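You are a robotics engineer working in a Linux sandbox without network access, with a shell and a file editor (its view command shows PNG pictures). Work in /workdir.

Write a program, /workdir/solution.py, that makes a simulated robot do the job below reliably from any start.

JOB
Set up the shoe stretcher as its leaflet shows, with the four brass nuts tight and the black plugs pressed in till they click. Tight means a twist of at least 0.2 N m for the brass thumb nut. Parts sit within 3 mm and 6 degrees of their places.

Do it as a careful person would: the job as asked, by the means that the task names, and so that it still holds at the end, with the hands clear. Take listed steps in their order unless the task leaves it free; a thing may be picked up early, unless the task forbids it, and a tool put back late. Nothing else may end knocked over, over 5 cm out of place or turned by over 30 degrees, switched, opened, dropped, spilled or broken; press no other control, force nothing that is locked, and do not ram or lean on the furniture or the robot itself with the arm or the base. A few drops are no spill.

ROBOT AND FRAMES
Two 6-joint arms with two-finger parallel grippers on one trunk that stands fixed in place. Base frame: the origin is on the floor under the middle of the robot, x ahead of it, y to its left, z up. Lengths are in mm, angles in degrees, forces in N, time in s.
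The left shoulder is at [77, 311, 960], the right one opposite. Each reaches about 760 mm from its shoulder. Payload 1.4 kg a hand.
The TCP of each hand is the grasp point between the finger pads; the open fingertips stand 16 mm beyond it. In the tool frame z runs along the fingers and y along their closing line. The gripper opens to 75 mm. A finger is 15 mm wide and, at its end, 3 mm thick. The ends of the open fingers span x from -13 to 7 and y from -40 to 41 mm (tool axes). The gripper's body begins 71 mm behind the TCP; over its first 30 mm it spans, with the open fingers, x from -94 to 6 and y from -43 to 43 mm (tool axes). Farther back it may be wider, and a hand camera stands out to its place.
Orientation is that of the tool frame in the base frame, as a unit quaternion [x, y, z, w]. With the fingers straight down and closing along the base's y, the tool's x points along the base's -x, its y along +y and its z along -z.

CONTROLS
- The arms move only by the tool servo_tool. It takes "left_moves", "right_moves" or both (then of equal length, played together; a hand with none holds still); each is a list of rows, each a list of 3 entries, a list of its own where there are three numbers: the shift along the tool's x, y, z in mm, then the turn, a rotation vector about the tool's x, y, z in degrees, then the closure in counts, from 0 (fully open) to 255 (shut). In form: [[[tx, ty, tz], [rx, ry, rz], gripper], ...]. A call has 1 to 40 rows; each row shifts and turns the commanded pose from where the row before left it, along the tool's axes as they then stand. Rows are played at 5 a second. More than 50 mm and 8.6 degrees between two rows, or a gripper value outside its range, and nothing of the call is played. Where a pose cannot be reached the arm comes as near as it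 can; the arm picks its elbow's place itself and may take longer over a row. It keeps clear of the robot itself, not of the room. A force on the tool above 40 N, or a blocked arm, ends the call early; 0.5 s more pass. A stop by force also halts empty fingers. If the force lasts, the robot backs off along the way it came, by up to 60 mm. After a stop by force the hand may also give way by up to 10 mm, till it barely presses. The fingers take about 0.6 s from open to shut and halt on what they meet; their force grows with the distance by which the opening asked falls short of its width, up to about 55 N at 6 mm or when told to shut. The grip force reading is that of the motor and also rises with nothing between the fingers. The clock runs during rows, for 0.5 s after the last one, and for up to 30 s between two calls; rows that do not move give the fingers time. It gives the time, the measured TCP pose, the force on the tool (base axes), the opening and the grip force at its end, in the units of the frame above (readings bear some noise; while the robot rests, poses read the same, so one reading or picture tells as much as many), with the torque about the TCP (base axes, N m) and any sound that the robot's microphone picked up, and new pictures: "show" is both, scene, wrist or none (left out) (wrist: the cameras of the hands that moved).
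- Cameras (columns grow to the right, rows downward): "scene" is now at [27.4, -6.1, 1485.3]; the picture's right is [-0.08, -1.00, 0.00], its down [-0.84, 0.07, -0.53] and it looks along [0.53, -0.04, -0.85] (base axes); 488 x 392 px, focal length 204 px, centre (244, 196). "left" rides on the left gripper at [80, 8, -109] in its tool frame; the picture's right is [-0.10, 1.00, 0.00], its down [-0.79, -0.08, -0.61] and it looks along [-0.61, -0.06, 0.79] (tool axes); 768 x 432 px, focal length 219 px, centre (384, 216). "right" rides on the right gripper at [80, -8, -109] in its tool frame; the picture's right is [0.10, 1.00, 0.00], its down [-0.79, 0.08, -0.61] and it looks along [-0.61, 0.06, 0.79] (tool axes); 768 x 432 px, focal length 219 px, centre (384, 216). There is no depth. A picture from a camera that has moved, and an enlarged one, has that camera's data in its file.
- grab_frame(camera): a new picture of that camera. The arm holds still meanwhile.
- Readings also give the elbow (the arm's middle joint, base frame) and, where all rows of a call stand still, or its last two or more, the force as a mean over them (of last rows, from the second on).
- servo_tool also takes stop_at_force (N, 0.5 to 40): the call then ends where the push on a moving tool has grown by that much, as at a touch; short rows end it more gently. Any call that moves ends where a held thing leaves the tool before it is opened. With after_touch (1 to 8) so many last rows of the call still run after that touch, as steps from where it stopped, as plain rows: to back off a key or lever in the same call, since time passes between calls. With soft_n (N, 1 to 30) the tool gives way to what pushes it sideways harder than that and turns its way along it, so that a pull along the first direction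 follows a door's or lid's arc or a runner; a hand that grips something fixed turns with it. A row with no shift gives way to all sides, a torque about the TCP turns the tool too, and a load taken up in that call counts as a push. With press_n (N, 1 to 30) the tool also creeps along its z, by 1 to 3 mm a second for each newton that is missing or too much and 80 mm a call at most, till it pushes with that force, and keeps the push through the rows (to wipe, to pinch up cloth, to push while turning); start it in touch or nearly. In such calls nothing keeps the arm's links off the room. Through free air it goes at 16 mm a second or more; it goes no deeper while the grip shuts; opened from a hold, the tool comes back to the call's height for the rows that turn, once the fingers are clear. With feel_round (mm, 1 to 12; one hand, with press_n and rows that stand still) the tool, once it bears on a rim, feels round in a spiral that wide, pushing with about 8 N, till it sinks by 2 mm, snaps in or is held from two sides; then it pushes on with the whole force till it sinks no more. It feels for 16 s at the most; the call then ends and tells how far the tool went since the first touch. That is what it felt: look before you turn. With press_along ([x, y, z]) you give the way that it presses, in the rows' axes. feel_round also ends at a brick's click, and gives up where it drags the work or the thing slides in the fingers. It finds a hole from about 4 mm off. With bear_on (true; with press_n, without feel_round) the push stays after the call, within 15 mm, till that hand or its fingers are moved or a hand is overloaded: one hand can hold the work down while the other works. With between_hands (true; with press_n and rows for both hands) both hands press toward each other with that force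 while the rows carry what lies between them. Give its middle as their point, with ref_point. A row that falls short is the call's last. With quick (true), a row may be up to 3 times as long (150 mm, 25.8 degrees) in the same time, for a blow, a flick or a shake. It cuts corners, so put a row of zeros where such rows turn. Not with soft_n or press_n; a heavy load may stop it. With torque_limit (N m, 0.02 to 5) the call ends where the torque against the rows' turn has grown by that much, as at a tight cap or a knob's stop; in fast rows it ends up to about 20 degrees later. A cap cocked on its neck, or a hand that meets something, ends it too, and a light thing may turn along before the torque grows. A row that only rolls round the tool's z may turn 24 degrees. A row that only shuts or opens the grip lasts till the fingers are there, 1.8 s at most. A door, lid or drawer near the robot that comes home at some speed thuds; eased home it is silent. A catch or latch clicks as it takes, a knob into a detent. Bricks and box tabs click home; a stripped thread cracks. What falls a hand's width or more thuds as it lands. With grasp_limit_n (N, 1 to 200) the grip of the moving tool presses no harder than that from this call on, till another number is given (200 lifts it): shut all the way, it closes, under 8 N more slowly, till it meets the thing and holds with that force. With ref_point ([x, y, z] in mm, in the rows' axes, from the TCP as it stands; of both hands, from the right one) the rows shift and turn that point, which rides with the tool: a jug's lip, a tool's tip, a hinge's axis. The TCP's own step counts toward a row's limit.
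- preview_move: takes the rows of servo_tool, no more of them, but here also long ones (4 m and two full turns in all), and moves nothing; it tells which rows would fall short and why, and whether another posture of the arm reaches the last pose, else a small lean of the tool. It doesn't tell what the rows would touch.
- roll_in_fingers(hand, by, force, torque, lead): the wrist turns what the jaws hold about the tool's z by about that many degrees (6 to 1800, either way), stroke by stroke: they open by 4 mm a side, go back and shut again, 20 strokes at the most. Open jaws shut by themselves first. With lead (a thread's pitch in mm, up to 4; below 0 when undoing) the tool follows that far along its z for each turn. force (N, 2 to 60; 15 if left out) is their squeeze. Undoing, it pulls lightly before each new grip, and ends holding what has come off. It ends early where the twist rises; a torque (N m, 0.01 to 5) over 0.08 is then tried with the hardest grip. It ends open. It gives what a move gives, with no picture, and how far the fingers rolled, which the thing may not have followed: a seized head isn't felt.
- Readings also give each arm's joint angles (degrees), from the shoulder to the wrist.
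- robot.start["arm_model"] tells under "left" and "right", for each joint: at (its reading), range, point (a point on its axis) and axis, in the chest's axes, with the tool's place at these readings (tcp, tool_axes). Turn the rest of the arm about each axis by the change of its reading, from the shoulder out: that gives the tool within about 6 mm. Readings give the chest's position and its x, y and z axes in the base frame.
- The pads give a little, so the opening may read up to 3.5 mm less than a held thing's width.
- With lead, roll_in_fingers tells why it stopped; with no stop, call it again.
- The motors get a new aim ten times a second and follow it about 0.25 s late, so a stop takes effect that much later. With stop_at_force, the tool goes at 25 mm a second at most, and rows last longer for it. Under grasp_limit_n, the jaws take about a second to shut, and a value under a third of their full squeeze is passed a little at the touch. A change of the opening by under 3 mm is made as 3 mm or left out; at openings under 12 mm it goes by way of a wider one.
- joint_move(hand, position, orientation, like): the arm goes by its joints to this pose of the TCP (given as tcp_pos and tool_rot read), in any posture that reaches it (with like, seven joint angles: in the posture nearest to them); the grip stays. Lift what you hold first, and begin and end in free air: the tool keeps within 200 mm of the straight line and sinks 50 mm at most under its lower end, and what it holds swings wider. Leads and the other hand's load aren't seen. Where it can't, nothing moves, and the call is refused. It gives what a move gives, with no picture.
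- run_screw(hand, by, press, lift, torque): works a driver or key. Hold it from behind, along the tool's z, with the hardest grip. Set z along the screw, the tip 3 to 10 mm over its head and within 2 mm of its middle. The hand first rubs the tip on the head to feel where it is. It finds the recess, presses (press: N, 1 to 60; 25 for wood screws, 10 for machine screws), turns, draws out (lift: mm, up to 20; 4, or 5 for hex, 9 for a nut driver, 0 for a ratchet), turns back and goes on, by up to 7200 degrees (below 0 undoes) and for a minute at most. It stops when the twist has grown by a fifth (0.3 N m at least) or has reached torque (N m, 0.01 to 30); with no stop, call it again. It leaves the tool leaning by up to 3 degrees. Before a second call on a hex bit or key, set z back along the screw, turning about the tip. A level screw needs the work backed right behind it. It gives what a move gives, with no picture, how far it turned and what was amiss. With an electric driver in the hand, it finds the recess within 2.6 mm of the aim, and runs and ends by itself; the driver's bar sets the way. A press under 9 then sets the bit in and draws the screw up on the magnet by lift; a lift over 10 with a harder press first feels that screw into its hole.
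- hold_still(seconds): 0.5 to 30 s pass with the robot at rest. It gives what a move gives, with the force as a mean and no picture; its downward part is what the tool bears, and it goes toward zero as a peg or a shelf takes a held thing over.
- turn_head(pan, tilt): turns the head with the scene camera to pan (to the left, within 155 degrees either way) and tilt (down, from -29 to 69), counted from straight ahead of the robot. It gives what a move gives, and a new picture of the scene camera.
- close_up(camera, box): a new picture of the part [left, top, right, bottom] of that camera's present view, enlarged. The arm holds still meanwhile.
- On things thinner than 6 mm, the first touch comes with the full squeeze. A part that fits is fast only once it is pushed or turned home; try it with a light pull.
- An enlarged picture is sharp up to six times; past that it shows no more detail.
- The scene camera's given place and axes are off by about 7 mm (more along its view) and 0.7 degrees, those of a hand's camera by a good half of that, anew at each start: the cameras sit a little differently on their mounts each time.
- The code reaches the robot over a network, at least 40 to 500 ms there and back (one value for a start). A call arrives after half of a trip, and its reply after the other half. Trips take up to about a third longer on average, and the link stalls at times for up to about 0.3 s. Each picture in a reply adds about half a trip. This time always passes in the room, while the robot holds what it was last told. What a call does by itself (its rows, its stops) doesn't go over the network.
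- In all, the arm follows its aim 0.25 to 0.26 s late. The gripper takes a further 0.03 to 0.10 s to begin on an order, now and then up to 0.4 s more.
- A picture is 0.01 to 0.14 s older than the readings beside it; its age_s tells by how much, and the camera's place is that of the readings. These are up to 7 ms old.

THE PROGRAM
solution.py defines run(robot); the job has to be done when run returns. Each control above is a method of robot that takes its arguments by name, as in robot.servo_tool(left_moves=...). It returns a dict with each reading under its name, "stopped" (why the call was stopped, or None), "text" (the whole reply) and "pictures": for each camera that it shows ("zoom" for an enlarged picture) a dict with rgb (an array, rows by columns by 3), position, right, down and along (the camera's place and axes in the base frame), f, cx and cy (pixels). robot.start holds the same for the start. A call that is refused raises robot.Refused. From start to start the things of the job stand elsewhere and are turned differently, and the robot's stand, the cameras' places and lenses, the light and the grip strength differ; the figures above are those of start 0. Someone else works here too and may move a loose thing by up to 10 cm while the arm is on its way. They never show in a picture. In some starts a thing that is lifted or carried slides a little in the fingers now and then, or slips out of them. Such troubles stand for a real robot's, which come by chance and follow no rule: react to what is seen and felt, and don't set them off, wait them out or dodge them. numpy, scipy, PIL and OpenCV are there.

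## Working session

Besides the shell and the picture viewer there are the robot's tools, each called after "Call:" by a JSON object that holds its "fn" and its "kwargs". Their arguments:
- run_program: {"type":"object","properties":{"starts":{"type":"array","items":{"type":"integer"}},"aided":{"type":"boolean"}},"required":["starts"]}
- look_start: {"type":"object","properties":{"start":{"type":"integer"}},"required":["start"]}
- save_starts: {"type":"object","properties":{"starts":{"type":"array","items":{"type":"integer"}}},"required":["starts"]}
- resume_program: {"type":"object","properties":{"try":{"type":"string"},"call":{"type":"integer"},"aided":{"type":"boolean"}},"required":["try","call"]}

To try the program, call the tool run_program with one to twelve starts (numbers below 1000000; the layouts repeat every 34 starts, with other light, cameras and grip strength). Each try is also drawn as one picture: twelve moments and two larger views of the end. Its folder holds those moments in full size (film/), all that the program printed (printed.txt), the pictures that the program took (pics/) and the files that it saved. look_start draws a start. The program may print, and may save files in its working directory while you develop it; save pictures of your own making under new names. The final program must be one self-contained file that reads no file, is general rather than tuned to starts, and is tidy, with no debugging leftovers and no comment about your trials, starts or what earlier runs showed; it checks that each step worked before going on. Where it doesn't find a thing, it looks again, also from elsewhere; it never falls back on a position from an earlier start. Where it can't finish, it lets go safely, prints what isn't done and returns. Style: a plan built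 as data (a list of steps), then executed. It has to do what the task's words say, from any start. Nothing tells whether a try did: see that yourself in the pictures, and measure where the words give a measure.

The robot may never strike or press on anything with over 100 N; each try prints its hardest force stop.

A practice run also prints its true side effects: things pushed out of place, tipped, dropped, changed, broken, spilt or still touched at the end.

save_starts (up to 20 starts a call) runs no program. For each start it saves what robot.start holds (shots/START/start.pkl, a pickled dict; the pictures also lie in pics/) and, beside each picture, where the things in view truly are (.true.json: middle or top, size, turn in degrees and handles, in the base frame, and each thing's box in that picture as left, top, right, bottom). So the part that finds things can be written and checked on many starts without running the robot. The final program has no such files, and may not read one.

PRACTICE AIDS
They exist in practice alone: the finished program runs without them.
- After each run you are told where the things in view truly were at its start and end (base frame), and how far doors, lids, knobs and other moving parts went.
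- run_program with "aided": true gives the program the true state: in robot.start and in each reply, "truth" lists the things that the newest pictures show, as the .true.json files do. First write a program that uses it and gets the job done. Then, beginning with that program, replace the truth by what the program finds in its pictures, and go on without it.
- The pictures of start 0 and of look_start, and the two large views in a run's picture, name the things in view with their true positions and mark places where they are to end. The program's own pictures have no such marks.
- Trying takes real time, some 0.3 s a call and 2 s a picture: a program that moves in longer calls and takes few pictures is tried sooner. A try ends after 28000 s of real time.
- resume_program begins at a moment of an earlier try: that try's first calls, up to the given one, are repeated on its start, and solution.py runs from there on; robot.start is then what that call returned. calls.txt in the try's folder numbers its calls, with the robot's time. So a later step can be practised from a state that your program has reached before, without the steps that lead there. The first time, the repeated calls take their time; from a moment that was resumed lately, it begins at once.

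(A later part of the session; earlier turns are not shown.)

```bash
cd /workdir; cat src/d_arm.py
```

```text
# ---------------------------------------------------------------- the arms

SIDES = {"left": -1, "right": 1}
LOWEST = np.array([-148, -88, 29, -88, 2, -118.])
HIGHEST = np.array([173, 118, 175, 88, 178, 118.])
PARKED = np.array([-60, -10, 105, 75, 90, 0.])
UPPER_ARM, FOREARM, ELBOW_OFFSET, WRIST, TCP = 264., 245., 60., 74., (44., 0., 166.4)
STIFFNESS = np.radians([80, 80, 80, 10, 10, 10])
MASSES = ((1, (0, 0, 130), 1.4), (2, (-50, 0, 125), 1.), (3, (0, 0, 50), .45), (4, (0, 0, 30), .4),
          (5, (0, 0, 70), .7))


class Trouble(Exception):
    """Something did not go as planned."""


def links(sign, q):
    """The frames of the six links and of the tool, in the robot's base frame."""
    steps = (shift(60, -300 * sign, 960) @ turn("z", sign * q[..., 0]), shift(x=20) @ turn("y", q[..., 1]),
             shift(z=UPPER_ARM) @ turn("y", q[..., 2]), shift(-ELBOW_OFFSET, 0, FOREARM) @ turn("y", q[..., 3]),
             shift(z=WRIST) @ turn("x", sign * (q[..., 4] - 90)), turn("z", sign * q[..., 5]), shift(*TCP))
    frames = [steps[0]]
    for step in steps[1:]:
        frames.append(frames[-1] @ step)
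    return frames


def angles(sign, tool):
    """The joint angles for a tool pose in the robot's base frame; NaN beyond reach."""
    wrist = (tool @ shift(*np.negative(TCP)))[..., :3, 3] - (60, -300 * sign, 960)
    swing = np.degrees(np.arctan2(wrist[..., 1], wrist[..., 0]))
    local = turn("z", -swing) @ tool
    aside = -np.degrees(np.arcsin(np.clip(local[..., 1, 2], -1, 1)))
    pitch = np.arctan2(local[..., 0, 2], local[..., 2, 2]) % (2 * np.pi)
    out = np.hypot(wrist[..., 0], wrist[..., 1]) - 20 - WRIST * np.sin(pitch)
    up = wrist[..., 2] - WRIST * np.cos(pitch)
    fore = np.hypot(FOREARM, ELBOW_OFFSET)
    cosine = (out ** 2 + up ** 2 - UPPER_ARM ** 2 - fore ** 2) / (2 * UPPER_ARM * fore)
    bend = np.arccos(np.where(np.abs(cosine) <= 1, cosine, np.nan))
    shoulder = np.degrees(np.arctan2(out, up) - np.arctan2(fore * np.sin(bend), UPPER_ARM + fore * np.cos(bend)))
    elbow = np.degrees(bend + np.arctan2(ELBOW_OFFSET, FOREARM))
    roll = heading(turn("x", -aside) @ turn("y", -np.degrees(pitch)) @ local)
    return np.stack([sign * swing, shoulder, elbow, np.degrees(pitch) - shoulder - elbow, 90 + sign * aside,
                     sign * roll], -1)


def joint_axes(sign, frames):
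    return [factor * link[..., :3, k] for link, k, factor in zip(frames, (2, 1, 1, 1, 0, 2), (sign, 1, 1, 1, sign, sign))]


def gravity(sign, q):
    """The torque (N m) of the arm's weight on each joint."""
    frames = links(sign, q)
    axes, torque = joint_axes(sign, frames), np.zeros(q.shape)
    for k, centre, mass in MASSES:
        place = (frames[k] @ np.append(centre, 1))[..., :3]
        for j in range(1, k + 1):
            arm = place - frames[j][..., :3, 3]
            torque[..., j] += mass * 9.81e-3 * (arm[..., 0] * axes[j][..., 1] - arm[..., 1] * axes[j][..., 0])
    return torque


def within(q, margin=3.):
    return ((q > LOWEST + margin) & (q < HIGHEST - margin)).all(-1)


def hand_pose(yaw, tilt):
    """Fingers down and closing across the heading yaw, leaning by tilt so that they point along it."""
    return turn("z", yaw) @ turn("y", 180 - np.asarray(tilt, float))


class Calibration:
    """Where a hand and its camera truly are for given joint readings, learnt from views of the plate.

    The unknowns: each joint's offset, sag under load and play, the camera's mount, and the arm's base.
    The arm is set up so that its offsets leave the hand's home place as read, which ties the base to them."""

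    USUAL = np.r_[0, .2, -.5, 0, 0, 0, 0, .04, .06, .42, .55, 0, -.14, -.06, -.02, -.06, -.13, -.09,
                  0, 0, 0, -.15, 0, 0, 1, 0, -1, 0, -.85, 0]
    DOUBT = spread(.5, .7, .6, 3.5, 1.5, 2.5, .001, .03, .05, .15, .3, .001, *[.04] * 6,
                   3, 3, 3.5, .3, .35, .35, 10, 10, 2.5, .35, .5, 1)
    WOBBLE = spread(.45, .45, .45, .1, .1, .1)

    def __init__(self, sign, base):
        self.sign, self.base = sign, base
        self.mount = frame(np.array([[.0998 * sign, -.7882, -.6073], [.995, .0791 * sign, .0609 * sign],
                                     [0, -.6103, .7922]]), (80, -7.8 * sign, -109.4))
        self.mount = twist(untwist(self.mount))
        self.tie = np.array([(0, -4.9 * sign, 0), (.5, 0, 1), (4.5, 0, 1.6), (4.15, 0, -.7), (0, 2.3 * sign, 0), (0, -.7 * sign, 0)])
        self.values, self.doubt = self.USUAL.copy(), self.DOUBT.copy()
        self.views, self.finger_views = [], []

    def tool(self, q, play, load=None, values=None):
        v = self.values if values is None else values
        load = gravity(self.sign, q) if load is None else load
        true = q + v[..., :6] + v[..., 6:12] * load + v[..., 12:18] * play
        return self.robot(v) @ links(self.sign, true)[6]

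    def robot(self, values=None):
        v, shoulder = self.values if values is None else values, shift(60, -300 * self.sign, 960)
        return self.base @ shoulder @ shift(*np.moveaxis(v[..., :6] @ self.tie, -1, 0)) @ twist(v[..., 24:30]) @ inv(shoulder)

    def frames(self, q):
        true = q + self.values[:6] + self.values[6:12] * gravity(self.sign, q)
        return [self.robot() @ link for link in links(self.sign, true)]

    def camera(self, values=None):
        return self.mount @ twist((self.values if values is None else values)[..., 18:24])

    def joints(self, tool, play=0.):
        v = self.values
        true = angles(self.sign, inv(self.robot()) @ tool)
        return true - v[:6] - v[6:12] * gravity(self.sign, true - v[:6]) - v[12:18] * play

    def varied(self):
        return self.values + np.vstack([np.zeros(30), .01 * np.eye(30)])

    def camera_doubt(self, q, play):
        """The covariance of the camera's pose, in its own frame."""
        cameras = self.tool(q, play, values=self.varied()) @ self.camera(self.varied())
        slope = untwist(inv(cameras[0]) @ cameras[1:]).T / .01
        return slope @ self.doubt @ slope.T + carried(self.WOBBLE, self.mount)

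    def learn(self, q, play, fit):
        """Takes in a fit of the plate."""
        wobble = carried(self.WOBBLE, self.mount @ fit.pose)
        told = np.linalg.inv(np.linalg.inv(fit.told + 1e-6 * np.eye(6)) + wobble)
        self.views.append((q, play.copy(), gravity(self.sign, q), fit.pose, np.linalg.cholesky(told).T))
        self.solve()

    def learn_fingers(self, fit):
        """Takes in a fit of the hand's own fingertips."""
        told = np.linalg.inv(np.linalg.inv(fit.told + 1e-6 * np.eye(6)) + spread(.3, .2, .3, .3, .3, .3))
        self.finger_views.append((fit.pose, np.linalg.cholesky(told).T))
        self.solve()

    def solve(self):
        prior = np.linalg.inv(self.DOUBT)
        for _ in range(3):
            varied, misses = self.varied()[:, None], []
            if self.views:
                q, play, load, pose, root = (np.array(column) for column in zip(*self.views))
                miss = untwist(self.tool(q, play, load, varied) @ self.camera(varied) @ pose)
                misses.append((root @ miss[..., None])[..., 0])
            if self.finger_views:
                pose, root = (np.array(column) for column in zip(*self.finger_views))
                misses.append((root @ untwist(self.camera(varied) @ pose)[..., None])[..., 0])
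            miss = np.concatenate(misses, 1)
            slope = ((miss[1:] - miss[0]) / .01).reshape(30, -1).T
            trust = np.repeat(1 / (1 + (miss[0] ** 2).sum(1) / 30), 6)
            self.doubt = np.linalg.inv(prior + slope.T @ (trust[:, None] * slope))
            self.values = self.values - self.doubt @ (slope.T @ (trust * miss[0].ravel()) + prior @ (self.values - self.USUAL))


def lag(sign, q, way):
    """How far a joint's command must lead it to move it that way against its friction."""
    load = gravity(sign, q)
    return way * (np.array([.28, .6, .8, 1.1, 1., .78]) + (0, .11, 0, .1, .1, 0) * np.abs(load)) - (0, .03, 0, 0, 0, 0) * load


class Arm:
    """One arm: its readings, its commanded pose, moves that allow for its friction, and tool poses that have failed."""

    def __init__(self, link, name):
        self.link, self.name, self.sign = link, name, SIDES[name]
        self.q, self.play, self.grip, self.white = None, np.zeros(6), 0, None
        self.calibration, self.bias, self.misses = Calibration(self.sign, np.eye(4)), np.zeros(3), 0
        self.shunned = []

    def read(self, reply):
        self.measured = frame(Rotation.from_quat(reply[self.name + "_tool_rot"]).as_matrix(), reply[self.name + "_tcp_pos"])
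        coarse = np.delete(np.array(reply[self.name + "_joint angles"], float), 2)
        tools = links(self.sign, coarse + np.vstack([np.zeros(6), .01 * np.eye(6)]))[6]
        scale = 1 / np.array([.1, .1, .1, .035, .035, .035])
        slope = (untwist(inv(tools[0]) @ tools[1:]) * scale).T / .01
        miss = untwist(inv(tools[0]) @ self.measured) * scale
        q = coarse + np.linalg.solve(slope.T @ slope + np.eye(6) / .03 ** 2, slope.T @ miss)
        if self.q is None:
            self.command = self.measured
        else:
            self.play = np.clip(self.play + (q - self.q) / .12, -1, 1)
        self.q, self.gap = q, reply[self.name + "_finger_gap"]
        self.force = np.array(reply.get(self.name + "_mean force", reply[self.name + "_force"]))
        self.torque = np.array(reply[self.name + "_ft_torque"])

    def tool(self):
        return self.calibration.tool(self.q, self.play)

    def camera(self):
        return self.tool() @ self.calibration.camera()

    def shoulder(self):
        return self.calibration.frames(self.q)[0][:3, 3]

    def correct(self, miss):
        """Learns by how much the hand misses its aims at the place where it is."""
        self.misses += 1
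        self.bias = np.clip(self.bias + np.clip(miss, -4, 4) * max(1 / (self.misses + .8), .3), -7, 7)

    def send(self, commands, grip=None, rest=2, **options):
        """Plays commanded joint angles, one row each; the reason if the robot stopped."""
        if not np.isfinite(commands).all():
            raise Trouble("the place is out of reach")
        self.grip = self.grip if grip is None else grip
        poses = list(links(self.sign, np.array(commands))[6]) if len(commands) else []
        rows = []
        for pose in poses:
            step = untwist(inv(self.command) @ pose)
            n = int(max(np.linalg.norm(step[:3]) / 45, np.linalg.norm(step[3:]) / 8)) + 1
            for k in range(n, 0, -1):
                step = untwist(inv(self.command) @ pose) / k
                rows.append([step[:3].tolist(), step[3:].tolist(), self.grip])
                self.command = self.command @ twist(step)
        rows += [[[0, 0, 0], [0, 0, 0], self.grip]] * rest
        for first in range(0, len(rows), 40):
            reply = self.link.call("servo_tool", **{self.name + "_moves": rows[first:first + 40]}, **options)
            if reply["stopped"] or any("out of reach" in key for key in reply):
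                for arm in self.link.arms.values():
                    arm.relax()
                if reply["stopped"] or first + 40 < len(poses):
                    return reply["stopped"] or "the arm fell short"
        return None

    def relax(self):
        """Makes the pose where the hand stands the commanded one."""
        self.command = self.measured
        try:
            self.link.call("joint_move", hand=self.name, position=self.command[:3, 3].tolist(),
                           orientation=Rotation.from_matrix(self.command[:3, :3]).as_quat().tolist())
        except self.link.robot.Refused:
            pass

    def yielding(self, q, point, force, torque=(0, 0, 0)):
        """How far the commands must lead the soft joints for the hand to exert this wrench at a world point."""
        frames, robot = links(self.sign, q), inv(self.calibration.base)
        point, force, torque = at(robot, point), robot[:3, :3] @ force, robot[:3, :3] @ torque
        return np.stack([(axis * (np.cross(point - link[..., :3, 3], force) / 1000 + torque)).sum(-1)
                         for link, axis in zip(frames, joint_axes(self.sign, frames))], -1) / STIFFNESS

    def lead(self, path):
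        """The commands that take the joints along a path of joint angles."""
        where, way, ways = self.q.copy(), np.zeros(6), []
        for q in path:
            moves = np.abs(q - where) > (.04, .04, .05, .1, .1, .2)
            way = np.where(moves, np.sign(q - where), way)
            where = np.where(moves, q, where)
            ways.append(way)
        return path + lag(self.sign, path, np.array(ways))

    def swing_path(self, start, end, step=30.):
        tools = links(self.sign, start + np.linspace(0, 1, 9)[:, None] * (end - start))[6]
        moves = untwist(inv(tools[:-1]) @ tools[1:])
        length = np.maximum(np.linalg.norm(moves[:, :3], axis=1), 5 * np.linalg.norm(moves[:, 3:], axis=1)).sum()
        return start + np.linspace(0, 1, int(length / step) + 2)[1:, None] * (end - start)

    def line_path(self, start, end, step):
        move = untwist(inv(start) @ end)
        n = int(max(np.linalg.norm(move[:3]), 3 * np.linalg.norm(move[3:])) / step) + 1
        poses = start @ twist(np.linspace(0, 1, n + 1)[:, None] * move)
        path = self.calibration.joints(poses)
        return self.calibration.joints(poses[1:], np.clip(self.play + (path[1:] - path[0]) / .12, -1, 1))

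    def swing(self, q, **options):
        return self.send(self.lead(self.swing_path(self.q, q)), **options)

    def line(self, end, step=8., **options):
        return self.send(self.lead(self.line_path(self.tool(), end, step)), **options)

    def set_grip(self, gap, **options):
        return self.send([], int(round(np.clip(255 * (1 - gap / 75), 0, 255))), **{"rest": 4} | options)

    def look(self, points=None):
        """A picture of the hand's camera, enlarged to the given world points."""
        if points is None:
            return View(self.link.call("grab_frame", camera=self.name)["pictures"][self.name], self.white)
        return self.link.zoom(self.name, at(inv(self.camera()), points), self.white)


class Link:
    """The robot, with every reply passed on to the arms."""

    def __init__(self, robot):
        self.robot, self.heard = robot, []
        self.lenses = {name: View(picture, np.ones(3)) for name, picture in robot.start["pictures"].items()}
        self.arms = {name: Arm(self, name) for name in SIDES}
        for arm in self.arms.values():
            arm.read(robot.start)

    def call(self, control, **arguments):
        reply = getattr(self.robot, control)(**arguments)
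        self.heard += [reply["heard"]] if "heard" in reply else []
        if "left_tcp_pos" in reply:
            for arm in self.arms.values():
                arm.read(reply)
        return reply

    def zoom(self, camera, points, white):
        """A picture enlarged to points given in the camera's frame."""
        lens = self.lenses[camera]
        pixels = np.clip(lens.pixels(points), 0, lens.size)
        half = lens.size * np.clip((np.ptp(pixels, axis=0) / lens.size).max(), 1 / 6, 1) / 2
        middle = np.clip((pixels.min(0) + pixels.max(0)) / 2, half, lens.size - half)
        corners = [int(round(v)) for v in (*(middle - half), *(middle + half))]
        return View(self.call("close_up", camera=camera, box=corners)["pictures"]["zoom"], white)

    def overview(self, points):
        """One large picture of the head's camera, joined from enlargements, that shows the points (base frame)."""
        picture = self.call("grab_frame", camera="scene")["pictures"]["scene"]
        lens, zoom = View(picture), 5
        pixels = np.clip(lens.pixels(at(inv(lens.given), points)), 0, lens.size)
        tile = lens.size // zoom
        count = np.minimum(np.ceil(np.ptp(pixels, axis=0) / (tile - 1)), zoom).astype(int)
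        size = count * (tile - 1) + 1
        corner = np.clip((pixels.min(0) + pixels.max(0) - size) / 2, 0, lens.size - size).astype(int)
        whole = dict(picture, rgb=np.zeros((*(size[::-1] * zoom), 3), np.uint8), f=lens.f * zoom,
                     cx=(picture["cx"] - corner[0]) * zoom, cy=(picture["cy"] - corner[1]) * zoom)
        for place in np.ndindex(*count):
            first = corner + place * (tile - 1)
            part = self.call("close_up", camera="scene", box=[*first.tolist(), *(first + tile).tolist()])["pictures"]["zoom"]
            k = whole["f"] / part["f"]
            move = [[k, 0, whole["cx"] - .5 - k * (part["cx"] - .5)], [0, k, whole["cy"] - .5 - k * (part["cy"] - .5)]]
            same = picture["rgb"][first[1]:first[1] + tile[1], first[0]:first[0] + tile[0]]
            cv2.warpAffine(cv2.convertScaleAbs(part["rgb"], alpha=same.mean() / part["rgb"].mean()), np.array(move),
                           whole["rgb"].shape[1::-1], whole["rgb"], cv2.INTER_LINEAR, cv2.BORDER_TRANSPARENT)
        return whole
```

```bash
cd /workdir; cat src/e_search.py src/f_room.py
```

```text
# ---------------------------------------------------------------- finding the parts

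RESTING = {kind: shift(-shape.centre[0], -shape.centre[1]) for kind, shape in SHAPES.items()}
RESTING["plug"] = shift(z=9) @ turn("y", -90) @ shift(z=-4)
STOCK = {kind: 1 if "toe" in kind else 4 if kind in ("plug", "nut") else 2 for kind in SHAPES}
CELL, SURE = 2., 1.32
SEARCHED = (-260, -520), (310, 520)


def resting(kind, x, y, yaw):
    """The pose of a loose part with its middle at x, y; a plug lies with its stem along yaw."""
    return shift(x, y, TABLE) @ turn("z", yaw) @ RESTING[kind]


def spot(kind, pose):
    """The x, y and yaw of a loose part."""
    flat = pose @ inv(RESTING[kind])
    return flat[0, 3], flat[1, 3], heading(flat)


def rise(kind, pose):
    """How far over the table a loose part lies."""
    return (pose @ inv(RESTING[kind]))[2, 3] - TABLE


def tipped(angle):
    """The pose of a plug that leans on its dome, in the frame of one that lies flat at that place."""
    pose = turn("y", -90 - angle) @ shift(z=-4)
    return inv(RESTING["plug"]) @ shift(z=-at(pose, SHAPES["plug"].points)[:, 2].min()) @ pose


def disc(radius):
    n = 2 * int(round(radius / CELL)) + 1
    return cv2.getStructuringElement(cv2.MORPH_ELLIPSE, (n, n))


def polygon(shape, corners):
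    mask = np.zeros(shape, np.uint8)
    hull = cv2.convexHull(np.round(16 * corners[:, 1::-1]).astype(np.int32))
    return cv2.fillConvexPoly(mask, hull, 1, shift=4)


class Plan:
    """A view redrawn on a level plane of the world; rows run along x and columns along y."""

    def __init__(self, view, camera, low, high, z, cover=()):
        self.low, self.z, self.eye = np.array(low, float), z, camera[:3, 3]
        x, y = np.meshgrid(*(np.arange(a, b, CELL) for a, b in zip(low, high)), indexing="ij")
        self.points = np.stack([x, y, z + 0 * x], -1)
        seen = at(inv(camera), self.points.reshape(-1, 3)).reshape(self.points.shape)
        self.rgb, self.valid = view.sample(view.pixels(seen)), view.shows(seen, 1)
        for shape, pose in cover:
            for solid in shape.solids:
                self.valid[self.valid] = ~solid.hides(inv(pose)[:3, 3], at(inv(pose), seen[self.valid]), 1.)
        self.colourless = ramp(tones(self.rgb)[1], .11, .05)

    def cells(self, points):
        """Where world points appear in the plan."""
        ray = points - self.eye
        return (self.eye[:2] + ray[..., :2] * (self.z - self.eye[2]) / np.minimum(ray[..., 2:], -1) - self.low) / CELL

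    def contrast(self, brightness):
        """How much lighter each cell is than its wider surroundings, as a logarithm."""
        light = np.where(self.valid, np.log(brightness + 8), 0).astype(np.float32)
        ground = cv2.morphologyEx(cv2.medianBlur(light, 3), cv2.MORPH_CLOSE, np.ones((31, 31), np.uint8))
        return light - cv2.blur(cv2.morphologyEx(ground, cv2.MORPH_OPEN, np.ones((21, 21), np.uint8)), (9, 9))

    def likeness(self, stuff):
        if stuff == "black":
            on_colour = 1 - cv2.blur(self.colourless, (21, 21))
            return ramp(self.contrast(self.rgb.max(-1)) - .45 * on_colour, -.5, -1.) * self.colourless
        if stuff == "grey":
            return ramp(np.abs(self.contrast(self.rgb.min(-1))), .06, .2) * self.colourless
        return likeness(stuff, self.rgb)

    def pits(self):
        light = np.log(self.rgb.sum(-1) + 24)
        return ramp(cv2.morphologyEx(light, cv2.MORPH_BLACKHAT, disc(8)), .25, .8) * self.valid


def suggest(view, camera, kind, low, high, cover):
    """Rough poses with their middles between low and high where the view looks like this kind of part."""
    shape = SHAPES[kind]
    stuff, reach = shape.solids[0].stuff, shape.radius + 30
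    top = TABLE + (9 if kind == "plug" else shape.points[:, 2].max())
    plan = Plan(view, camera, np.subtract(low, reach), np.add(high, reach), top, cover)
    like, pits = plan.likeness(stuff) * plan.valid, plan.pits().astype(np.float32)
    like = np.where(plan.valid, like, .3).astype(np.float32)
    if stuff == "grey":
        seeds = cv2.dilate(np.uint8((pits > .5) & (cv2.blur(plan.colourless, (11, 11)) > .8)),
                           disc(5.5 + np.abs(shape.holes[:, 0] - shape.centre[0]).max()))
    else:
        seeds = cv2.morphologyEx(np.uint8(like > .5), cv2.MORPH_OPEN, disc(4))
        if stuff == "black":
            seeds &= 1 - cv2.dilate(cv2.erode(seeds, disc(22)), disc(26))
        seeds = cv2.dilate(seeds, disc(6))
    half, found = int(reach / CELL), []
    seeds[:half], seeds[-half:], seeds[:, :half], seeds[:, -half:] = 0, 0, 0, 0
    for rows, columns in ndimage.find_objects(ndimage.label(seeds)[0]):
        around = slice(rows.start - half, rows.stop + half), slice(columns.start - half, columns.stop + half)
        middle = plan.points[rows, columns].mean((0, 1))
        yaws = np.arange(0, 360, 360 if kind == "nut" else 5 if "toe" in kind else 10)
        scores = []
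        for yaw in yaws:
            pose = resting(kind, *middle[:2], yaw)
            origin, size = plan.cells(middle) - half, (2 * half + 1,) * 2
            pieces = [polygon(size, plan.cells(at(pose, solid.points)) - origin) for solid in shape.solids]
            body = np.max(pieces, 0)
            holes = sum((polygon(size, plan.cells(at(pose, rim[0] - rim[2])) - origin) for rim in shape.rims), 0 * body)
            ring = cv2.dilate(body, disc(6)) - cv2.dilate(body, disc(2))
            weights = (body > holes) / body.sum() - .7 * ring / ring.sum()
            score = cv2.matchTemplate(like[around], weights.astype(np.float32), cv2.TM_CCORR)
            if shape.rims:
                weights = holes / holes.sum() - 3 * (body > cv2.dilate(holes, disc(2))) / body.sum()
                score += (.9 if stuff == "grey" else .3) * cv2.matchTemplate(pits[around], weights.astype(np.float32), cv2.TM_CCORR)
            scores.append(score * seeds[rows, columns])
        scores = np.array(scores)
        peaks = scores == ndimage.maximum_filter(scores, (7, 9, 9), mode=("wrap", "nearest", "nearest"))
        peaks = np.argwhere(peaks & (scores > max(.5, scores.max() - .3)))
        for k, i, j in sorted(peaks, key=lambda peak: -scores[tuple(peak)])[:8]:
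            found.append((scores[k, i, j], resting(kind, *plan.points[rows, columns][i, j, :2], yaws[k])))
    return found


def settle(view, camera, kind, flat, cover, widths=(5, 3, 1.5, 1), tip=np.eye(4)):
    """Fits a part that rests on the table, or raised on other things; gives its flat pose in the world and the fit."""
    raised = rise(kind, flat) > 1
    up, slant = (.5, .4) if not raised else (1.5, .4) if kind == "plug" else (4, 10)
    doubt = carried(spread(5, 5, up, slant, slant, .01 if kind == "nut" else 10), RESTING[kind] @ tip)
    fit = track(view, SHAPES[kind], inv(camera) @ flat @ tip, doubt, cover, widths)
    flat = camera @ fit.pose @ inv(tip)
    return flat if raised else resting(kind, *spot(kind, flat)), fit


class Part:
    """A part of the kit. Tip is how it leans from lying flat; a plug is ambiguous until its two ends are told apart."""

    def __init__(self, kind, pose, merit=1.):
        self.kind, self.pose, self.merit = kind, pose, merit
        self.tip, self.fitted, self.ambiguous = np.eye(4), False, kind == "plug"

    @property
    def shape(self):
        return SHAPES[self.kind]

    def middle(self):
        return at(self.pose, self.shape.centre)

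    def overlaps(self, other):
        return any((solid.planes @ np.append(at(inv(a.pose), b.middle()), 1)).max() < 5
                   for a, b in ((self, other), (other, self)) for solid in a.shape.solids)


def find_parts(view, camera, kinds, low, high, cover=(), rises=(0,), possible=lambda part: True):
    """The parts of these kinds that the view shows at about these heights over the table, the surest first."""
    found = []
    for kind in kinds:
        for (score, flat), height in product(suggest(view, camera, kind, low, high, cover), rises):
            ray = camera[:3, 3] - at(flat, SHAPES[kind].centre)
            pose, fit = settle(view, camera, kind, shift(*ray * height / ray[2]) @ flat, cover,
                               (9, 6, 4, 3, 1.5, 1) if height else (5, 3, 1.5, 1))
            rims = fit.holes if SHAPES[kind].rims else fit.share
            found.append(Part(kind, pose, fit.share + .5 * rims + .5 * min(score, 1) - .12 * (height > 0)))
    found, kept = filter(possible, found), []
    for part in sorted(found, key=lambda part: -part.merit):
        if not any(part.overlaps(other) for other in kept):
            kept.append(part)
    return kept


def find_plate(view, height=757.):
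    """The pose of the base plate in the head's camera, or None."""
    plan = Plan(view, view.given, (150, -500), (850, 500), height)
    red = cv2.morphologyEx(np.uint8(plan.valid * plan.likeness("red") > .5), cv2.MORPH_OPEN, disc(10))
    labels, count = ndimage.label(red)
    if not count:
        return None
    cells = plan.points[labels == np.bincount(labels.ravel())[1:].argmax() + 1][:, :2]
    (x, y), _, angle = cv2.minAreaRect(cells.astype(np.float32))
    guess = inv(view.given) @ shift(x, y, height) @ turn("z", (angle + 45) % 90 - 45)
    fit = track(view, PLATE, guess, spread(15, 15, 15, .7, .7, 3), (), (14, 9, 6, 3, 1.5, 1))
    return fit.pose if fit.share > .5 else None


# ---------------------------------------------------------------- the room

AREA = (-400, -620), (460, 640)
# The slab that the robot's trunk stands on, in the robot's base frame.
SLAB_FRONT, SLAB_TOP = 162., 858.
SLAB = Shape([Solid(box((-200, SLAB_FRONT + 2), (-430, 430), (797, SLAB_TOP + 2)), step=100)])


def find_slab(view, camera, robot):
    """Corrects the robot's pose in the world by the slab's front edge, where that stands out against the table."""
    xs, ys = np.arange(-24, 24.5, .5), np.arange(-420, 421, 20.)
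    points = at(inv(camera) @ robot, box(SLAB_FRONT + xs, ys, (SLAB_TOP,))).reshape(len(xs), len(ys), 3)
    light = np.log(view.sample(view.pixels(points)).sum(-1) + 20)
    steps = light[2:] - light[:-2]
    clear = steps.max(0) > .35
    if clear.mean() < .5:
        return robot @ shift(6)
    slope, offset = stats.theilslopes(xs[1:-1][steps.argmax(0)][clear], ys[clear], method="joint")[:2]
    return robot @ shift(offset) @ turn("z", -np.degrees(slope))


def table_plan(view, camera):
    return Plan(view, camera, *AREA, TABLE, [(SLAB, inv(view.given) @ shift(24))])


def survey_table(plan, known):
    """Where the table is, and how tall the unknown things on it can be at most."""
    smooth = cv2.GaussianBlur(np.log(plan.rgb + 8), (0, 0), .6)
    rough = cv2.morphologyEx(smooth, cv2.MORPH_GRADIENT, disc(2)).max(-1)
    plain = plan.valid & (rough < .035 + 2 * np.percentile(rough[plan.valid], 25)) & (plan.colourless > .5)
    own = np.max([polygon(plain.shape, plan.cells(at(pose, solid.points)))
                  for shape, pose in known for solid in shape.solids], 0)
    own = cv2.dilate(own, disc(10)) > 0
    labels = ndimage.label(cv2.morphologyEx(np.uint8(plain | own), cv2.MORPH_OPEN, disc(12)) > own)[0]
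    touches = np.bincount(labels[cv2.dilate(np.uint8(own), disc(4)) > 0], minlength=labels.max() + 1)
    touches[0] = 0
    table = polygon(plain.shape, np.argwhere((touches > .12 * touches.sum())[labels]))
    bare = ndimage.binary_dilation((touches > 10)[labels], iterations=15, mask=plain | own)
    strange = 1 - cv2.dilate(np.uint8(bare | own), disc(2))
    standing = cv2.morphologyEx(strange * plan.valid, cv2.MORPH_OPEN, disc(4)) & cv2.erode(table, disc(10))
    heights, eye = np.full(plain.shape, TABLE, np.float32), ((plan.eye[:2] - plan.low) / CELL)[::-1]
    for z in np.arange(TABLE + 6, 250, 6):
        heights[standing > 0] = z
        k = (plan.eye[2] - TABLE) / (plan.eye[2] - z)
        standing &= cv2.warpAffine(strange, np.c_[k * np.eye(2), (1 - k) * eye], plain.shape[::-1],
                                   flags=cv2.INTER_NEAREST | cv2.WARP_INVERSE_MAP, borderValue=1)
    return table > 0, heights


class Relief:
    """The heights of everything on the table, widened by each of several margins."""

    MARGINS = np.array([0, 1, 2, 3, 4, 6, 8, 11, 15])

    def __init__(self, clutter, things):
        self.heights = cv2.resize(np.int16(10 * clutter), None, fx=CELL, fy=CELL, interpolation=cv2.INTER_NEAREST)
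        for shape, pose in things:
            for solid in shape.solids:
                points = at(pose, solid.points)
                cells = points[:, :2] - AREA[0]
                low = np.clip(cells.min(0) - 1, 0, self.heights.shape).astype(int)
                patch = self.heights[low[0]:int(max(cells[:, 0].max(), 0)) + 2, low[1]:int(max(cells[:, 1].max(), 0)) + 2]
                if patch.size:
                    np.maximum(patch, int(10 * points[:, 2].max()), out=patch, where=polygon(patch.shape, cells - low) > 0)
        layer, layers = self.heights, []
        for margin in range(self.MARGINS[-1] + 1):
            layers += [layer] * (margin in self.MARGINS)
            layer = cv2.dilate(layer, cv2.getStructuringElement((cv2.MORPH_CROSS, cv2.MORPH_RECT)[margin % 2], (3, 3)))
        self.layers = np.stack(layers, -1).reshape(-1, len(layers))

    def cells(self, points):
        i, j = np.moveaxis(np.clip(points[..., :2] - AREA[0] + .5, 0, np.subtract(self.heights.shape, 1)).astype(int), -1, 0)
        return i * self.heights.shape[1] + j

    def room(self, points, need, slack):
        """How many margins each set of points keeps, passing above things by need plus slack times the margin."""
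        cells, spare = self.cells(points), 10 * (points[..., 2] - need)
        slack = 10 * np.broadcast_to(slack, spare.shape)
        close = np.nonzero(self.layers[cells, -1] + slack * self.MARGINS[-1] > spare)
        kept = np.full(spare.shape, len(self.MARGINS))
        kept[close] = (self.layers[cells[close]] + slack[close][:, None] * self.MARGINS <= spare[close][:, None]).sum(1)
        return kept.min(-1)


def ball(radius, centre, n=30):
    z, around = np.linspace(-1, 1, n), np.arange(n) * 2.4
    return centre + radius * np.c_[np.sqrt(1 - z * z) * np.cos(around), np.sqrt(1 - z * z) * np.sin(around), z]


FINGER = np.vstack([np.vstack([piece, Solid(piece, step=step).samples]) for piece, step in zip(finger(1, 0), (5, 12, 16))])
FINGER = FINGER[np.unique(np.round(FINGER / 2.5), axis=0, return_index=True)[1]]
FINGER = FINGER[FINGER[:, 2] > -57]


def finger_points(gaps):
    return np.concatenate([(FINGER + np.multiply.outer(gaps, (0, .5, 0))[..., None, :]) * (1, side, 1) for side in (1, -1)], -2)


def body_points(arm, frames):
    """Points on the palm, the camera, the wrist and the forearm."""
    camera = arm.calibration.mount @ shift(z=-11)
    hand = [box(np.linspace(-94, 6.5, 8), np.linspace(-42, 42, 7), (-56,)), box((-94, 6.5), np.linspace(-42, 42, 7), (-86,)),
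            at(camera, box(*[(-13, 0, 13)] * 3)), np.linspace((10, 0, -114), camera[:3, 3] - (15, 0, 0), 6),
            lathe([(30, -110), (30, -140)], -44, n=8), ball(42, (-44, 0, -166))]
    return np.concatenate([at(frames[6], np.vstack(hand)), at(frames[3], box((-90, -55), (-32, 0, 32), (35, 75, 115))),
                           at(frames[2], lathe([(42, z) for z in (130, 190, 245, 275)], -ELBOW_OFFSET, n=8))], -2)


def slab_room(arm, q, gap):
    """How many margins the hand keeps from the slab by the readings alone, which is what the robot goes by."""
    frames = links(arm.sign, q)
    points = np.concatenate([body_points(arm, frames), at(frames[6], finger_points(gap))], -2)
    distance = np.maximum(points[..., 0] - SLAB_FRONT, points[..., 2] - SLAB_TOP).min(-1)
    return np.searchsorted(Relief.MARGINS, distance - 1)


def zone(place, radius):
    """A round patch of the table, as high as the tallest part, to be kept clear of."""
    return Shape([Solid(lathe([(radius, TABLE), (radius, TABLE + 36)]), step=100)]), shift(*place[:2])


class Room:
    """What is known of the table and the things on it; robot is the pose of the robot's base frame, plan the newest overview."""

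    def __init__(self, robot, arms, plan):
        self.robot, self.arms, self.plan = robot, arms, plan
        self.table = self.clutter = None
        self.parts, self.lost, self.denied = [], [], []

    def loose(self, kind):
        return [part for part in self.parts if part.kind == kind and not part.fitted]

    def fitted(self, kind, seat):
        return min((part for part in self.parts if part.kind == kind and part.fitted),
                   key=lambda part: np.linalg.norm(part.pose[:3, 3] - seat[:3, 3]))

    def lose(self, part):
        """Forgets where a part is, and keeps the hands over the place where it may be."""
        self.parts.remove(part)
        self.denied.append(part.middle())
        self.lost.append(part.middle())

    def things(self, *without):
        return [(PLATE, np.eye(4)), (FITTINGS, np.eye(4))] + [(part.shape, part.pose) for part in self.parts if part not in without]

    def survey(self):
        self.table, self.clutter = survey_table(self.plan, self.things())

    def relief(self, *without, more=()):
        return Relief(self.clutter, [*self.things(*without), *more, *(zone(place, 150) for place in self.lost), (SLAB, self.robot)])

    def possible(self, *without):
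        """A test of whether a newly found part lies clear of the known ones and has something to rest on."""
        def test(part):
            points = at(part.pose, np.vstack([SURFACES[part.kind], part.shape.centre]))
            over = points[:, 2] - relief.heights.ravel()[relief.cells(points)] / 10
            return over[-1] > 0 and over.min() < 5 and not any(part.overlaps(other) for other in self.parts if other not in without)

        relief = Relief(np.full(self.plan.valid.shape, TABLE), self.things(*without))
        return test

    def inside(self, points):
        """How far points lie inside the table's edge."""
        cells = np.clip((points[..., :2] - AREA[0]) / CELL, 0, np.subtract(self.table.shape, 1)).astype(int)
        depth = ndimage.distance_transform_edt(self.table) - ndimage.distance_transform_edt(~self.table)
        return CELL * depth[cells[..., 0], cells[..., 1]]

    def free_spots(self, relief, radius, count=30):
        """Places on the table with this much space round them, the most spacious first."""
        free = self.table & (relief.heights[::int(CELL), ::int(CELL)] <= 10 * TABLE)
        space, spots = CELL * ndimage.distance_transform_edt(free), []
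        x, y = np.meshgrid(*(np.arange(a, b, CELL) for a, b in zip(*AREA)), indexing="ij")
        shoulders = [arm.shoulder() for arm in self.arms]
        space *= np.min([np.hypot(x - sx, y - sy) for sx, sy, _ in shoulders], 0) < 560
        while len(spots) < count and space.max() > radius:
            k = np.unravel_index(space.argmax(), space.shape)
            spots.append((x[k], y[k]))
            space[np.hypot(x - x[k], y - y[k]) < 45] = 0
        return spots

    def stops(self, relief, kind):
        """Poses in which a part could be laid down."""
        spots = self.free_spots(relief, 14 + min(SHAPES[kind].radius, 34), 8 if kind == "nut" else 30)
        stops = np.array([resting(kind, x, y, yaw) for x, y in spots
                          for yaw in range(0, 360, 360 if kind == "nut" else 20)]).reshape(-1, 4, 4)
        return stops[relief.room(at(stops, SURFACES[kind]), -.5, 0) >= 7]
```

```bash
cd /workdir; cat src/g_plans.py
```

```text
# ---------------------------------------------------------------- planning grasps and ways

ROOM_COST = np.array([np.inf, 14, 6, 3, 1.6, 1, .5, .25, .1, 0])
OPENINGS = ((15, .2), (11, .5), (8, 1), (5.5, 2.5))
REGRASP, HOVER = 2.5, 40.
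BITE = (-2, 0, 9)
TILTS = np.arange(-30, 56, 5)
# Where along a part its sides are gripped, and how far above its underside the fingertips end.
GRIPS = {"heel riser": ((14, 4, 28), (2.5,)), "heel block": ((14, 4, 28), (12, 19)), "instep block": ((10, 2), (3,)),
         "wedge": ((-8, 8), (9, 15)), "inner toe": ((62, 50, 74), (8, 13)), "outer toe": ((45, 56, 34), (8, 13))}


def square_holds(kind):
    """Firm holds on a resting part: x, y, the fingers' heading, their tilts, the tips' height, and a cost."""
    if kind == "nut":
        return [(x, 0, 0, TILTS, low, .4 * (x != 0) + .6 * (low > 4)) for x in (0, -4, 3) for low in (3.5, 6.5)]
    if kind == "plug":
        return [(-6, 0, 180, (-35, -33), 2.2, 0), (-1, 0, 0, (48, 52, 55), 2.2, .5)]
    xs, lows = GRIPS[kind.replace("left ", "").replace("right ", "")]
    solid = SHAPES[kind].solids[0]
    rim, found = solid.samples[(solid.samples[:, 2] < .1) & (np.abs(solid.along[:, 0]) > .7)], []
    for rank, x in enumerate(xs):
        near = rim[np.abs(rim[:, 0] - x) < 7]
        slope, y = np.mean([np.polyfit(side[:, 0] - x, side[:, 1], 1) for side in (near[near[:, 1] > 0], near[near[:, 1] < 0])], 0)
        found += [(x, y, np.degrees(slope) + back, TILTS, low, .3 * rank + .4 * (low > lows[0]))
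                  for back in (0, 180) for low in lows]
    if kind == "wedge":
        found += [(9.5, 0, yaw, TILTS, low, .4 * (low > lows[0]) - .5) for yaw in (90, 270) for low in lows]
    middle = SHAPES[kind].centre
    return [(x - middle[0], y - middle[1], *rest) for x, y, *rest in found]


def rough_holds(kind):
    """Holds that only serve to move a part to a better place: as above, and a sideways lean."""
    lowest = {"plug": 2.5, "nut": 3.5}.get(kind) or square_holds(kind)[0][4]
    ends = (0, -5) if kind == "plug" else (0, -5, 5) if kind == "nut" else (0, -7, 7, -14, 14)
    variants = [*product(ends, (0,), (0, 3.5)), *product((0,), (12, -12) if kind == "plug" else (12, -12, 24, -24), (0,))]
    yaws = {"nut": [0], "plug": range(0, 360, 15), "wedge": range(0, 360, 15), "instep block": range(0, 360, 15)}.get(
        kind, [back + skew for back in (0, 180) for skew in (-24, -12, 0, 12, 24)])
    for yaw, (ahead, aside, higher) in product(yaws, variants):
        skew = min(abs(wrap(2 * yaw)) / 2, 12 + abs(wrap(4 * yaw)) / 4)
        cost = .3 + min(skew / 6, 3) + abs(aside) / 4 + abs(ahead) / 5 + higher / 3.5
        yield (*(ahead * turn("z", yaw)[:2, 0]), yaw, (-28, -15, -5, 10, 25, 40, 50, 55), lowest + higher, cost, aside)


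class Grasps:
    """The poses of the tool in a part's frame that grip it; a firm one is square enough to fit the part with."""

    def __init__(self, kind):
        points, rows = at(RESTING[kind], SURFACES[kind]), []
        holds = [(*hold, 0, True) for hold in square_holds(kind)] + [(*hold, False) for hold in rough_holds(kind)]
        for x, y, yaw, tilts, low, cost, aside, firm in holds:
            place = shift(x, y) @ turn("z", yaw)
            local = at(inv(place), points)
            across = local[np.abs(local[:, 0]) < 35, 1]
            width = np.ptp(across) + 10 * np.radians(abs(aside)) * (kind != "plug")
            for hand in turn("x", aside) @ hand_pose(0, np.array(tilts)):
                lowest = at(hand, box((-5, 6.5), (-width / 2 - 8, width / 2 + 8), (16,)))[:, 2].min()
                bite = at(hand, BITE)
                pose = place @ shift(-bite[0], (across.min() + across.max()) / 2 - bite[1], low - lowest) @ hand
                if at(pose, (0, 0, 16))[2] < points[:, 2].max() - 5:
                    rows.append((inv(RESTING[kind]) @ pose, width, cost, firm))
        self.pose, self.width, self.cost, self.firm = (np.array(column) for column in zip(*rows))


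SURFACES = {kind: np.vstack([np.vstack([solid.points, solid.samples[::3], solid.centre]) for solid in shape.solids])
            for kind, shape in SHAPES.items()}
GRASPS = {kind: Grasps(kind) for kind in NEEDED}


def catches(kind, seat):
    """The heights above its seat at which a part can catch on a pin or on the edge of a hole."""
    if kind == "plug":
        return [9.1]
    if "toe" in kind:
        return [PIN_TOP, PIN_TOP - 6]
    return [top - seat[2, 3] for top in (POST_TOP, 46, DOWEL_TOP)[:1 if kind == "nut" else 3]]


def spins(kind, seated):
    """The turns about its own axis that leave a part as it is, as far as a grasp goes."""
    return turn("z", np.arange(0, 360, 15. if seated else 10.) if kind == "nut" or kind == "plug" and seated else np.zeros(1))


def assess(arm, relief, tools, width, rise=HOVER):
    """What it costs to come straight down to each tool pose, and how wide the fingers should be there."""
    cost, gap = np.full(tools.shape[:-2], np.inf), np.zeros(tools.shape[:-2])
    q = arm.calibration.joints(tools)
    ok = within(q) & (tools[..., 2, 2] < -.2)
    above = q.copy()
    above[ok] = arm.calibration.joints(shift(z=rise) @ tools[ok])
    ok &= within(above)
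    width = np.broadcast_to(width, ok.shape)
    for k in np.array_split(np.argwhere(ok), ok.sum() // 1000 + 1):
        k = tuple(k.T)
        frames = arm.calibration.frames(q[k])
        body = ROOM_COST[relief.room(body_points(arm, frames), 3, 1)]
        reach = np.linalg.norm(finger_points(0.)[:, ::2], axis=1)
        gaps = np.minimum([width[k] + more for more, _ in OPENINGS], 75)
        fingers = [ROOM_COST[relief.room(at(frames[6], finger_points(wide)), 1 + reach / 50, ramp(reach, 40, 200))]
                   + extra + 3 * ramp(wide - width[k], more, 0) + np.where(wide < width[k] + 2, np.inf, 0)
                   for wide, (more, extra) in zip(gaps, OPENINGS)]
        limits = np.minimum(np.minimum(q[k], above[k]) - LOWEST, HIGHEST - np.maximum(q[k], above[k]))
        cramped = 2 * ramp(limits[:, 2:], 14, 3).max(1) + 3 * ramp(np.minimum(q[k], above[k])[:, 2], 50, 32)
        steep = (np.degrees(np.arccos(np.clip(-frames[6][:, 2, 2], -1, 1))) / 55) ** 2 + .3 * frames[6][:, 2, 0].clip(0)
        gap[k] = np.take_along_axis(gaps, np.argmin(fingers, 0)[None], 0)[0]
        slab = ROOM_COST[slab_room(arm, q[k] + lag(arm.sign, q[k], np.tanh(2 * (q[k] - above[k]))), gap[k])]
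        cost[k] = np.maximum(body + np.min(fingers, 0), slab) + cramped + steep
    for failed in arm.shunned:
        like = (tools[..., :3, :3] * failed[:3, :3]).sum((-1, -2)) > 1 + 2 * np.cos(np.radians(20))
        cost += 3 * (like & (np.linalg.norm((tools - failed)[..., :3, 3], axis=-1) < 25))
    return cost, gap


def best_spin(arm, relief, kind, poses, grasps, widths, seated=False):
    """For each pose of a part and each grasp: the cost, the tool's pose and the opening."""
    tools = poses[:, None, None] @ spins(kind, seated)[:, None] @ grasps
    if seated:
        cost, gap = assess(arm, relief, shift(z=4 * (kind == "plug")) @ tools, widths, max(HOVER, catches(kind, poses[0])[0] + 25))
    else:
        cost, gap = assess(arm, relief, tools, widths)
    i, j = np.indices((len(poses), len(grasps)))
    k = cost.argmin(1)
    return cost[i, k, j], tools[i, k, j], gap[i, k, j]


def grip_costs(room, relief, part):
    """What it costs to take a part where it lies, by arm and grasp."""
    grasps = GRASPS[part.kind]
    return np.array([best_spin(arm, relief, part.kind, part.pose[None], inv(part.tip) @ grasps.pose, grasps.width)[0][0]
                     for arm in room.arms]) + grasps.cost


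class Route:
    """The cheapest way of a part to its goal: which hand takes it how, and where it may be set down on the way.

    The goal is a seat, or several places on the table. Reluctance is an added cost for each arm."""

    def __init__(self, room, relief, part, goal, reluctance=(0, 0)):
        kind, grasps = part.kind, GRASPS[part.kind]
        holds = inv(part.tip) @ grasps.pose

        def costs(poses, wanted, holds=grasps.pose, seated=False):
            """By arm, pose and grasp."""
            table = np.full((len(room.arms), len(poses), len(grasps.cost)), np.inf)
            for arm, row, k in zip(room.arms, table, np.broadcast_to(wanted, table.shape[::2])):
                if k.any():
                    row[:, k] = best_spin(arm, relief, kind, poses, holds[k], grasps.width[k], seated)[0]
            return table

        def cheapest(table, count):
            return np.isfinite(table) & (table <= np.sort(table, None)[count])

        def laying():
            return (costs(shift(z=3) @ self.stops, cheapest(take, 30), holds) + self.rest[:, None]).min(1, initial=np.inf)

        take = grip_costs(room, relief, part) + np.array(reluctance)[:, None]
        if goal.ndim == 3:
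            self.stops, self.rest = goal, costs(goal, grasps.firm & (grasps.cost < .3)).min((0, 2))
            total = take + laying()
        else:
            self.stops, self.rest = np.zeros((0, 4, 4)), np.zeros(0)
            fit = costs(goal[None], grasps.firm, seated=True)[:, 0] + grasps.cost
            total = take + (fit if lean(part.tip) < 1 else np.inf)
        if goal.ndim == 2 and total.min() > 3 + REGRASP and np.isfinite(take).any():
            stops = room.stops(relief, kind)
            rest = (costs(stops, cheapest(fit, 7)) + fit[:, None]).min((0, 2)) + REGRASP
            best = np.argsort(rest)[:40]
            self.stops, self.rest = stops[best], rest[best]
            total = np.minimum(total, take + laying())
            for stride, enough in ((len(stops) // 45 * 2 + 1, 6 + 2 * REGRASP), (1, 25)):
                if total.min() > enough:
                    k = np.r_[best[:15], np.arange(len(stops))[::stride]]
                    self.stops, self.rest = stops[k], rest[k]
                    legs = costs(self.stops, grasps.cost < .4)
                    for _ in range(2):
                        onward = (legs + self.rest[:, None]).min(1, keepdims=True, initial=np.inf)
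                        self.rest = np.minimum(self.rest, (legs + onward).min((0, 2)) + REGRASP)
                    total = np.minimum(total, take + laying())
        a, g = np.unravel_index(total.argmin(), total.shape)
        self.cost, self.arm, self.grasp, self.width = total[a, g], room.arms[a], holds[g], grasps.width[g]
        self.firm = grasps.firm[g] and lean(part.tip) < 1
        _, self.tool, self.gap = (x[0, 0] for x in best_spin(self.arm, relief, kind, part.pose[None], holds[g, None], self.width))


def tips_on(point, tilts):
    """Tool poses that set the lowest edge of the shut fingertips on a point."""
    hands = hand_pose(np.arange(0, 360, 15.)[:, None], np.array(tilts, float)).reshape(-1, 4, 4)
    tips = at(hands, [(2, 0, 16)])[:, 0]
    tips[:, 2] = at(hands, [(-2.8, 0, 16), (5, 0, 16)])[..., 2].min(1)
    return shift(*(point - tips).T) @ hands


class Drag:
    """The cheapest way to slide a part to where it can be gripped: with the fingertips in a hole, or a finger laid over it."""

    COST, SHUT = 9., -3.
    WAYS = (turn("z", np.arange(0, 360, 15.))[:, None, :3, 0] * np.array([25, 45, 70, 100, 140, 190])[:, None]).reshape(-1, 3)

    def __init__(self, room, relief, part, reluctance=(0, 0)):
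        self.cost, self.arm, self.gap = np.inf, room.arms[0], 0.
        (tools, pulls), ways, grasps = self.contacts(part), self.free_ways(room, relief, part), GRASPS[part.kind]
        k = grasps.cost < (4 if part.kind == "plug" else .5)
        ends = shift(*ways.T) @ part.pose @ inv(part.tip)
        onward = np.min([(best_spin(arm, relief, part.kind, ends, grasps.pose[k], grasps.width[k])[0] + grasps.cost[k]).min(1)
                         for arm in room.arms], 0) + np.linalg.norm(ways, axis=1) / 40 + self.COST
        for arm, added in zip(room.arms, reluctance):
            first = assess(arm, relief, tools, self.SHUT, 25)[0]
            for rest, way in sorted(zip(onward + added, ways), key=lambda pair: pair[0]):
                askew = np.linalg.norm(pulls, axis=1) - pulls @ unit(way)
                askew = np.where(askew < .2, 10 * askew, np.inf)
                easy = np.argsort(first + askew)[:12]
                if rest + (first + askew).min() < self.cost:
                    path = shift(*np.linspace(0 * way, way, 9).T)[:, None] @ tools[easy]
                    cost = rest + askew[easy] + assess(arm, relief, path, self.SHUT, 25)[0].max(0)
                    if cost.min() < self.cost:
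                        self.cost, self.arm, self.tool, self.way = cost.min(), arm, tools[easy[cost.argmin()]], way

    @staticmethod
    def contacts(part):
        """Tool poses that touch the part, and the way in which each can pull it (zero for any)."""
        points, tools, pulls = at(part.pose, SURFACES[part.kind]), [], []
        for side in (1, -1):
            hands = hand_pose(np.arange(0, 360, 7.5)[:, None], np.arange(34, 68, 4.)).reshape(-1, 4, 4) @ turn("z", 90 * side)
            faces = at(hands, [(0, -.98 * side, .19)])[:, 0]
            depth = faces @ points.T
            touching = ramp(depth - depth.min(1, keepdims=True), 2.5, 0)
            touched = touching @ points / touching.sum(1, keepdims=True)
            touched += faces * (depth.min(1) - (touched * faces).sum(1))[:, None]
            tools.append(shift(*touched.T) @ hands @ shift(4, 5.3 * side, -4))
            pulls.append(unit(faces * (1, 1, 0)))
        for x, y, _ in part.shape.holes[:0 if part.kind == "wedge" else None]:
            tools.append(tips_on(at(part.pose, (x, y, part.shape.top(x) - 2)), (-22, -15, 15, 22)))
            pulls.append(np.zeros((len(tools[-1]), 3)))
        return np.vstack(tools), np.vstack(pulls)

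    def free_ways(self, room, relief, part):
        points = at(part.pose, SURFACES[part.kind]) + np.linspace(0, 1, 12)[:, None, None, None] * self.WAYS[:, None]
        overlaps = (relief.heights.ravel()[relief.cells(points)] > 10 * TABLE + 20).sum(-1)
        safe = room.inside(part.middle() + self.WAYS) >= min(room.inside(part.middle()), 40)
        return self.WAYS[(overlaps <= overlaps[0]).all(0) & (overlaps[-1] == 0) & safe]


def best_move(room, relief, part, goal, reluctance=(0, 0)):
    route = Route(room, relief, part, goal, reluctance)
    if route.cost < Drag.COST + 4 + 4 * (part.kind == "plug") or rise(part.kind, part.pose @ inv(part.tip)) > 1:
        return route
    return min(route, Drag(room, relief, part, reluctance), key=lambda move: move.cost)


def in_the_way(room, part, seat, cost):
    """The loose parts without which a part could be brought to its seat for clearly less than this cost."""
    def distance(other):
        return np.linalg.norm(other.middle() - part.middle()) - other.shape.radius

    def cost_without(others):
        return best_move(room, room.relief(part, *others), part, seat).cost

    near = [other for kind in NEEDED for other in room.loose(kind) if other is not part and distance(other) < 200]
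    least = cost_without(near)
    if not least < cost - 6:
        return []
    for other in sorted(near, key=distance, reverse=True):
        if len(near) > 1 and cost_without(set(near) - {other}) < least + 2.5:
            near.remove(other)
    return near


def hand_room(arm, relief, q, gap, held):
    """The margins that the hand, and the points that it holds, keep on their way at these joint angles."""
    frames = arm.calibration.frames(q)
    points = np.concatenate([body_points(arm, frames), at(frames[6], np.vstack([finger_points(gap), held]))], -2)
    return np.where(within(q, 1), np.minimum(relief.room(points, 3, 1), slab_room(arm, q, gap)), -1)


def plan_way(arm, relief, end, gap, held):
    """Joint angles from where the arm stands to end: straight up, low over or round whatever is between, and straight down."""
    def climb(q):
        tool = arm.calibration.frames(q)[6]
        path = arm.calibration.joints(shift(z=np.arange(0, 170, 10.)) @ tool)
        path += q - path[0] if within(path[0], -5) else 0
        path[0] = q
        room = np.minimum(hand_room(arm, relief, np.nan_to_num(path), gap, held), len(Relief.MARGINS))
        room[1:][np.cumsum(~within(path[1:], 1)) > 0] = -2
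        return path[:room.argmax() + 1], max(room.max(), 0)

    def drawn_in(q, radius):
        tool = arm.calibration.frames(q)[6]
        inward = (arm.shoulder() - tool[:3, 3]) * (1, 1, 0)
        nearer = arm.calibration.joints(shift(*inward * max(1 - radius / np.linalg.norm(inward), 0)) @ tool)
        return nearer if within(nearer, 5) else q

    def cross(corners, spare):
        """The way through these corners, lifted by the shoulder where it has to be, and its greatest height."""
        lifts = np.arange(0, 60, 2.)[:, None] * (0, -1, 0, 0, 0, 0)
        path = np.vstack([corners[:1], *(arm.swing_path(a, b, 15) for a, b in zip(corners, corners[1:]))])
        way = np.arange(len(path))
        wanted = np.minimum(np.minimum(first + way // 2, last + way[::-1] // 2), len(Relief.MARGINS)) - spare
        clear = np.array([hand_room(arm, relief, q + lifts, gap, held) for q in path]) >= wanted[:, None]
        lift = np.where(clear.any(1), clear.argmax(1), np.inf)
        lift = (lift[:, None] - np.maximum(np.abs(way[:, None] - way) - 1, 0)).max(0)
        if not (np.isfinite(lift).all() and clear[way, lift.astype(int)].all()):
            return None, np.inf
        path = path + lifts[lift.astype(int)]
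        return path, arm.calibration.frames(path)[6][:, 2, 3].max()

    (up, first), (down, last) = climb(arm.q), climb(end)
    ends = np.array([up[-1], down[-1]])
    low = max(arm.calibration.frames(ends)[6][:, 2, 3].max() + 20, 125)
    detours = [[], *([drawn_in(q, radius) for q in ends] for radius in (500, 420, 340)), [np.r_[q[0], PARKED[1:4], q[4:]] for q in ends]]
    for spare in (0, 2, 4, 9):
        over, least = None, np.inf
        for detour in detours:
            path, height = cross(np.array([ends[0], *detour, ends[1]]), spare) if least > low else (None, np.inf)
            if height < least - 15:
                over, least = path, height
        if over is not None:
            return np.vstack([up[1:][::-2][::-1], arm.swing_path(up[-1], over[0]), over[1:][::-2][::-1],
                              arm.swing_path(over[-1], down[-1]), down[:-1][::2][::-1]])
    raise Trouble("no way for the hand was found")
```

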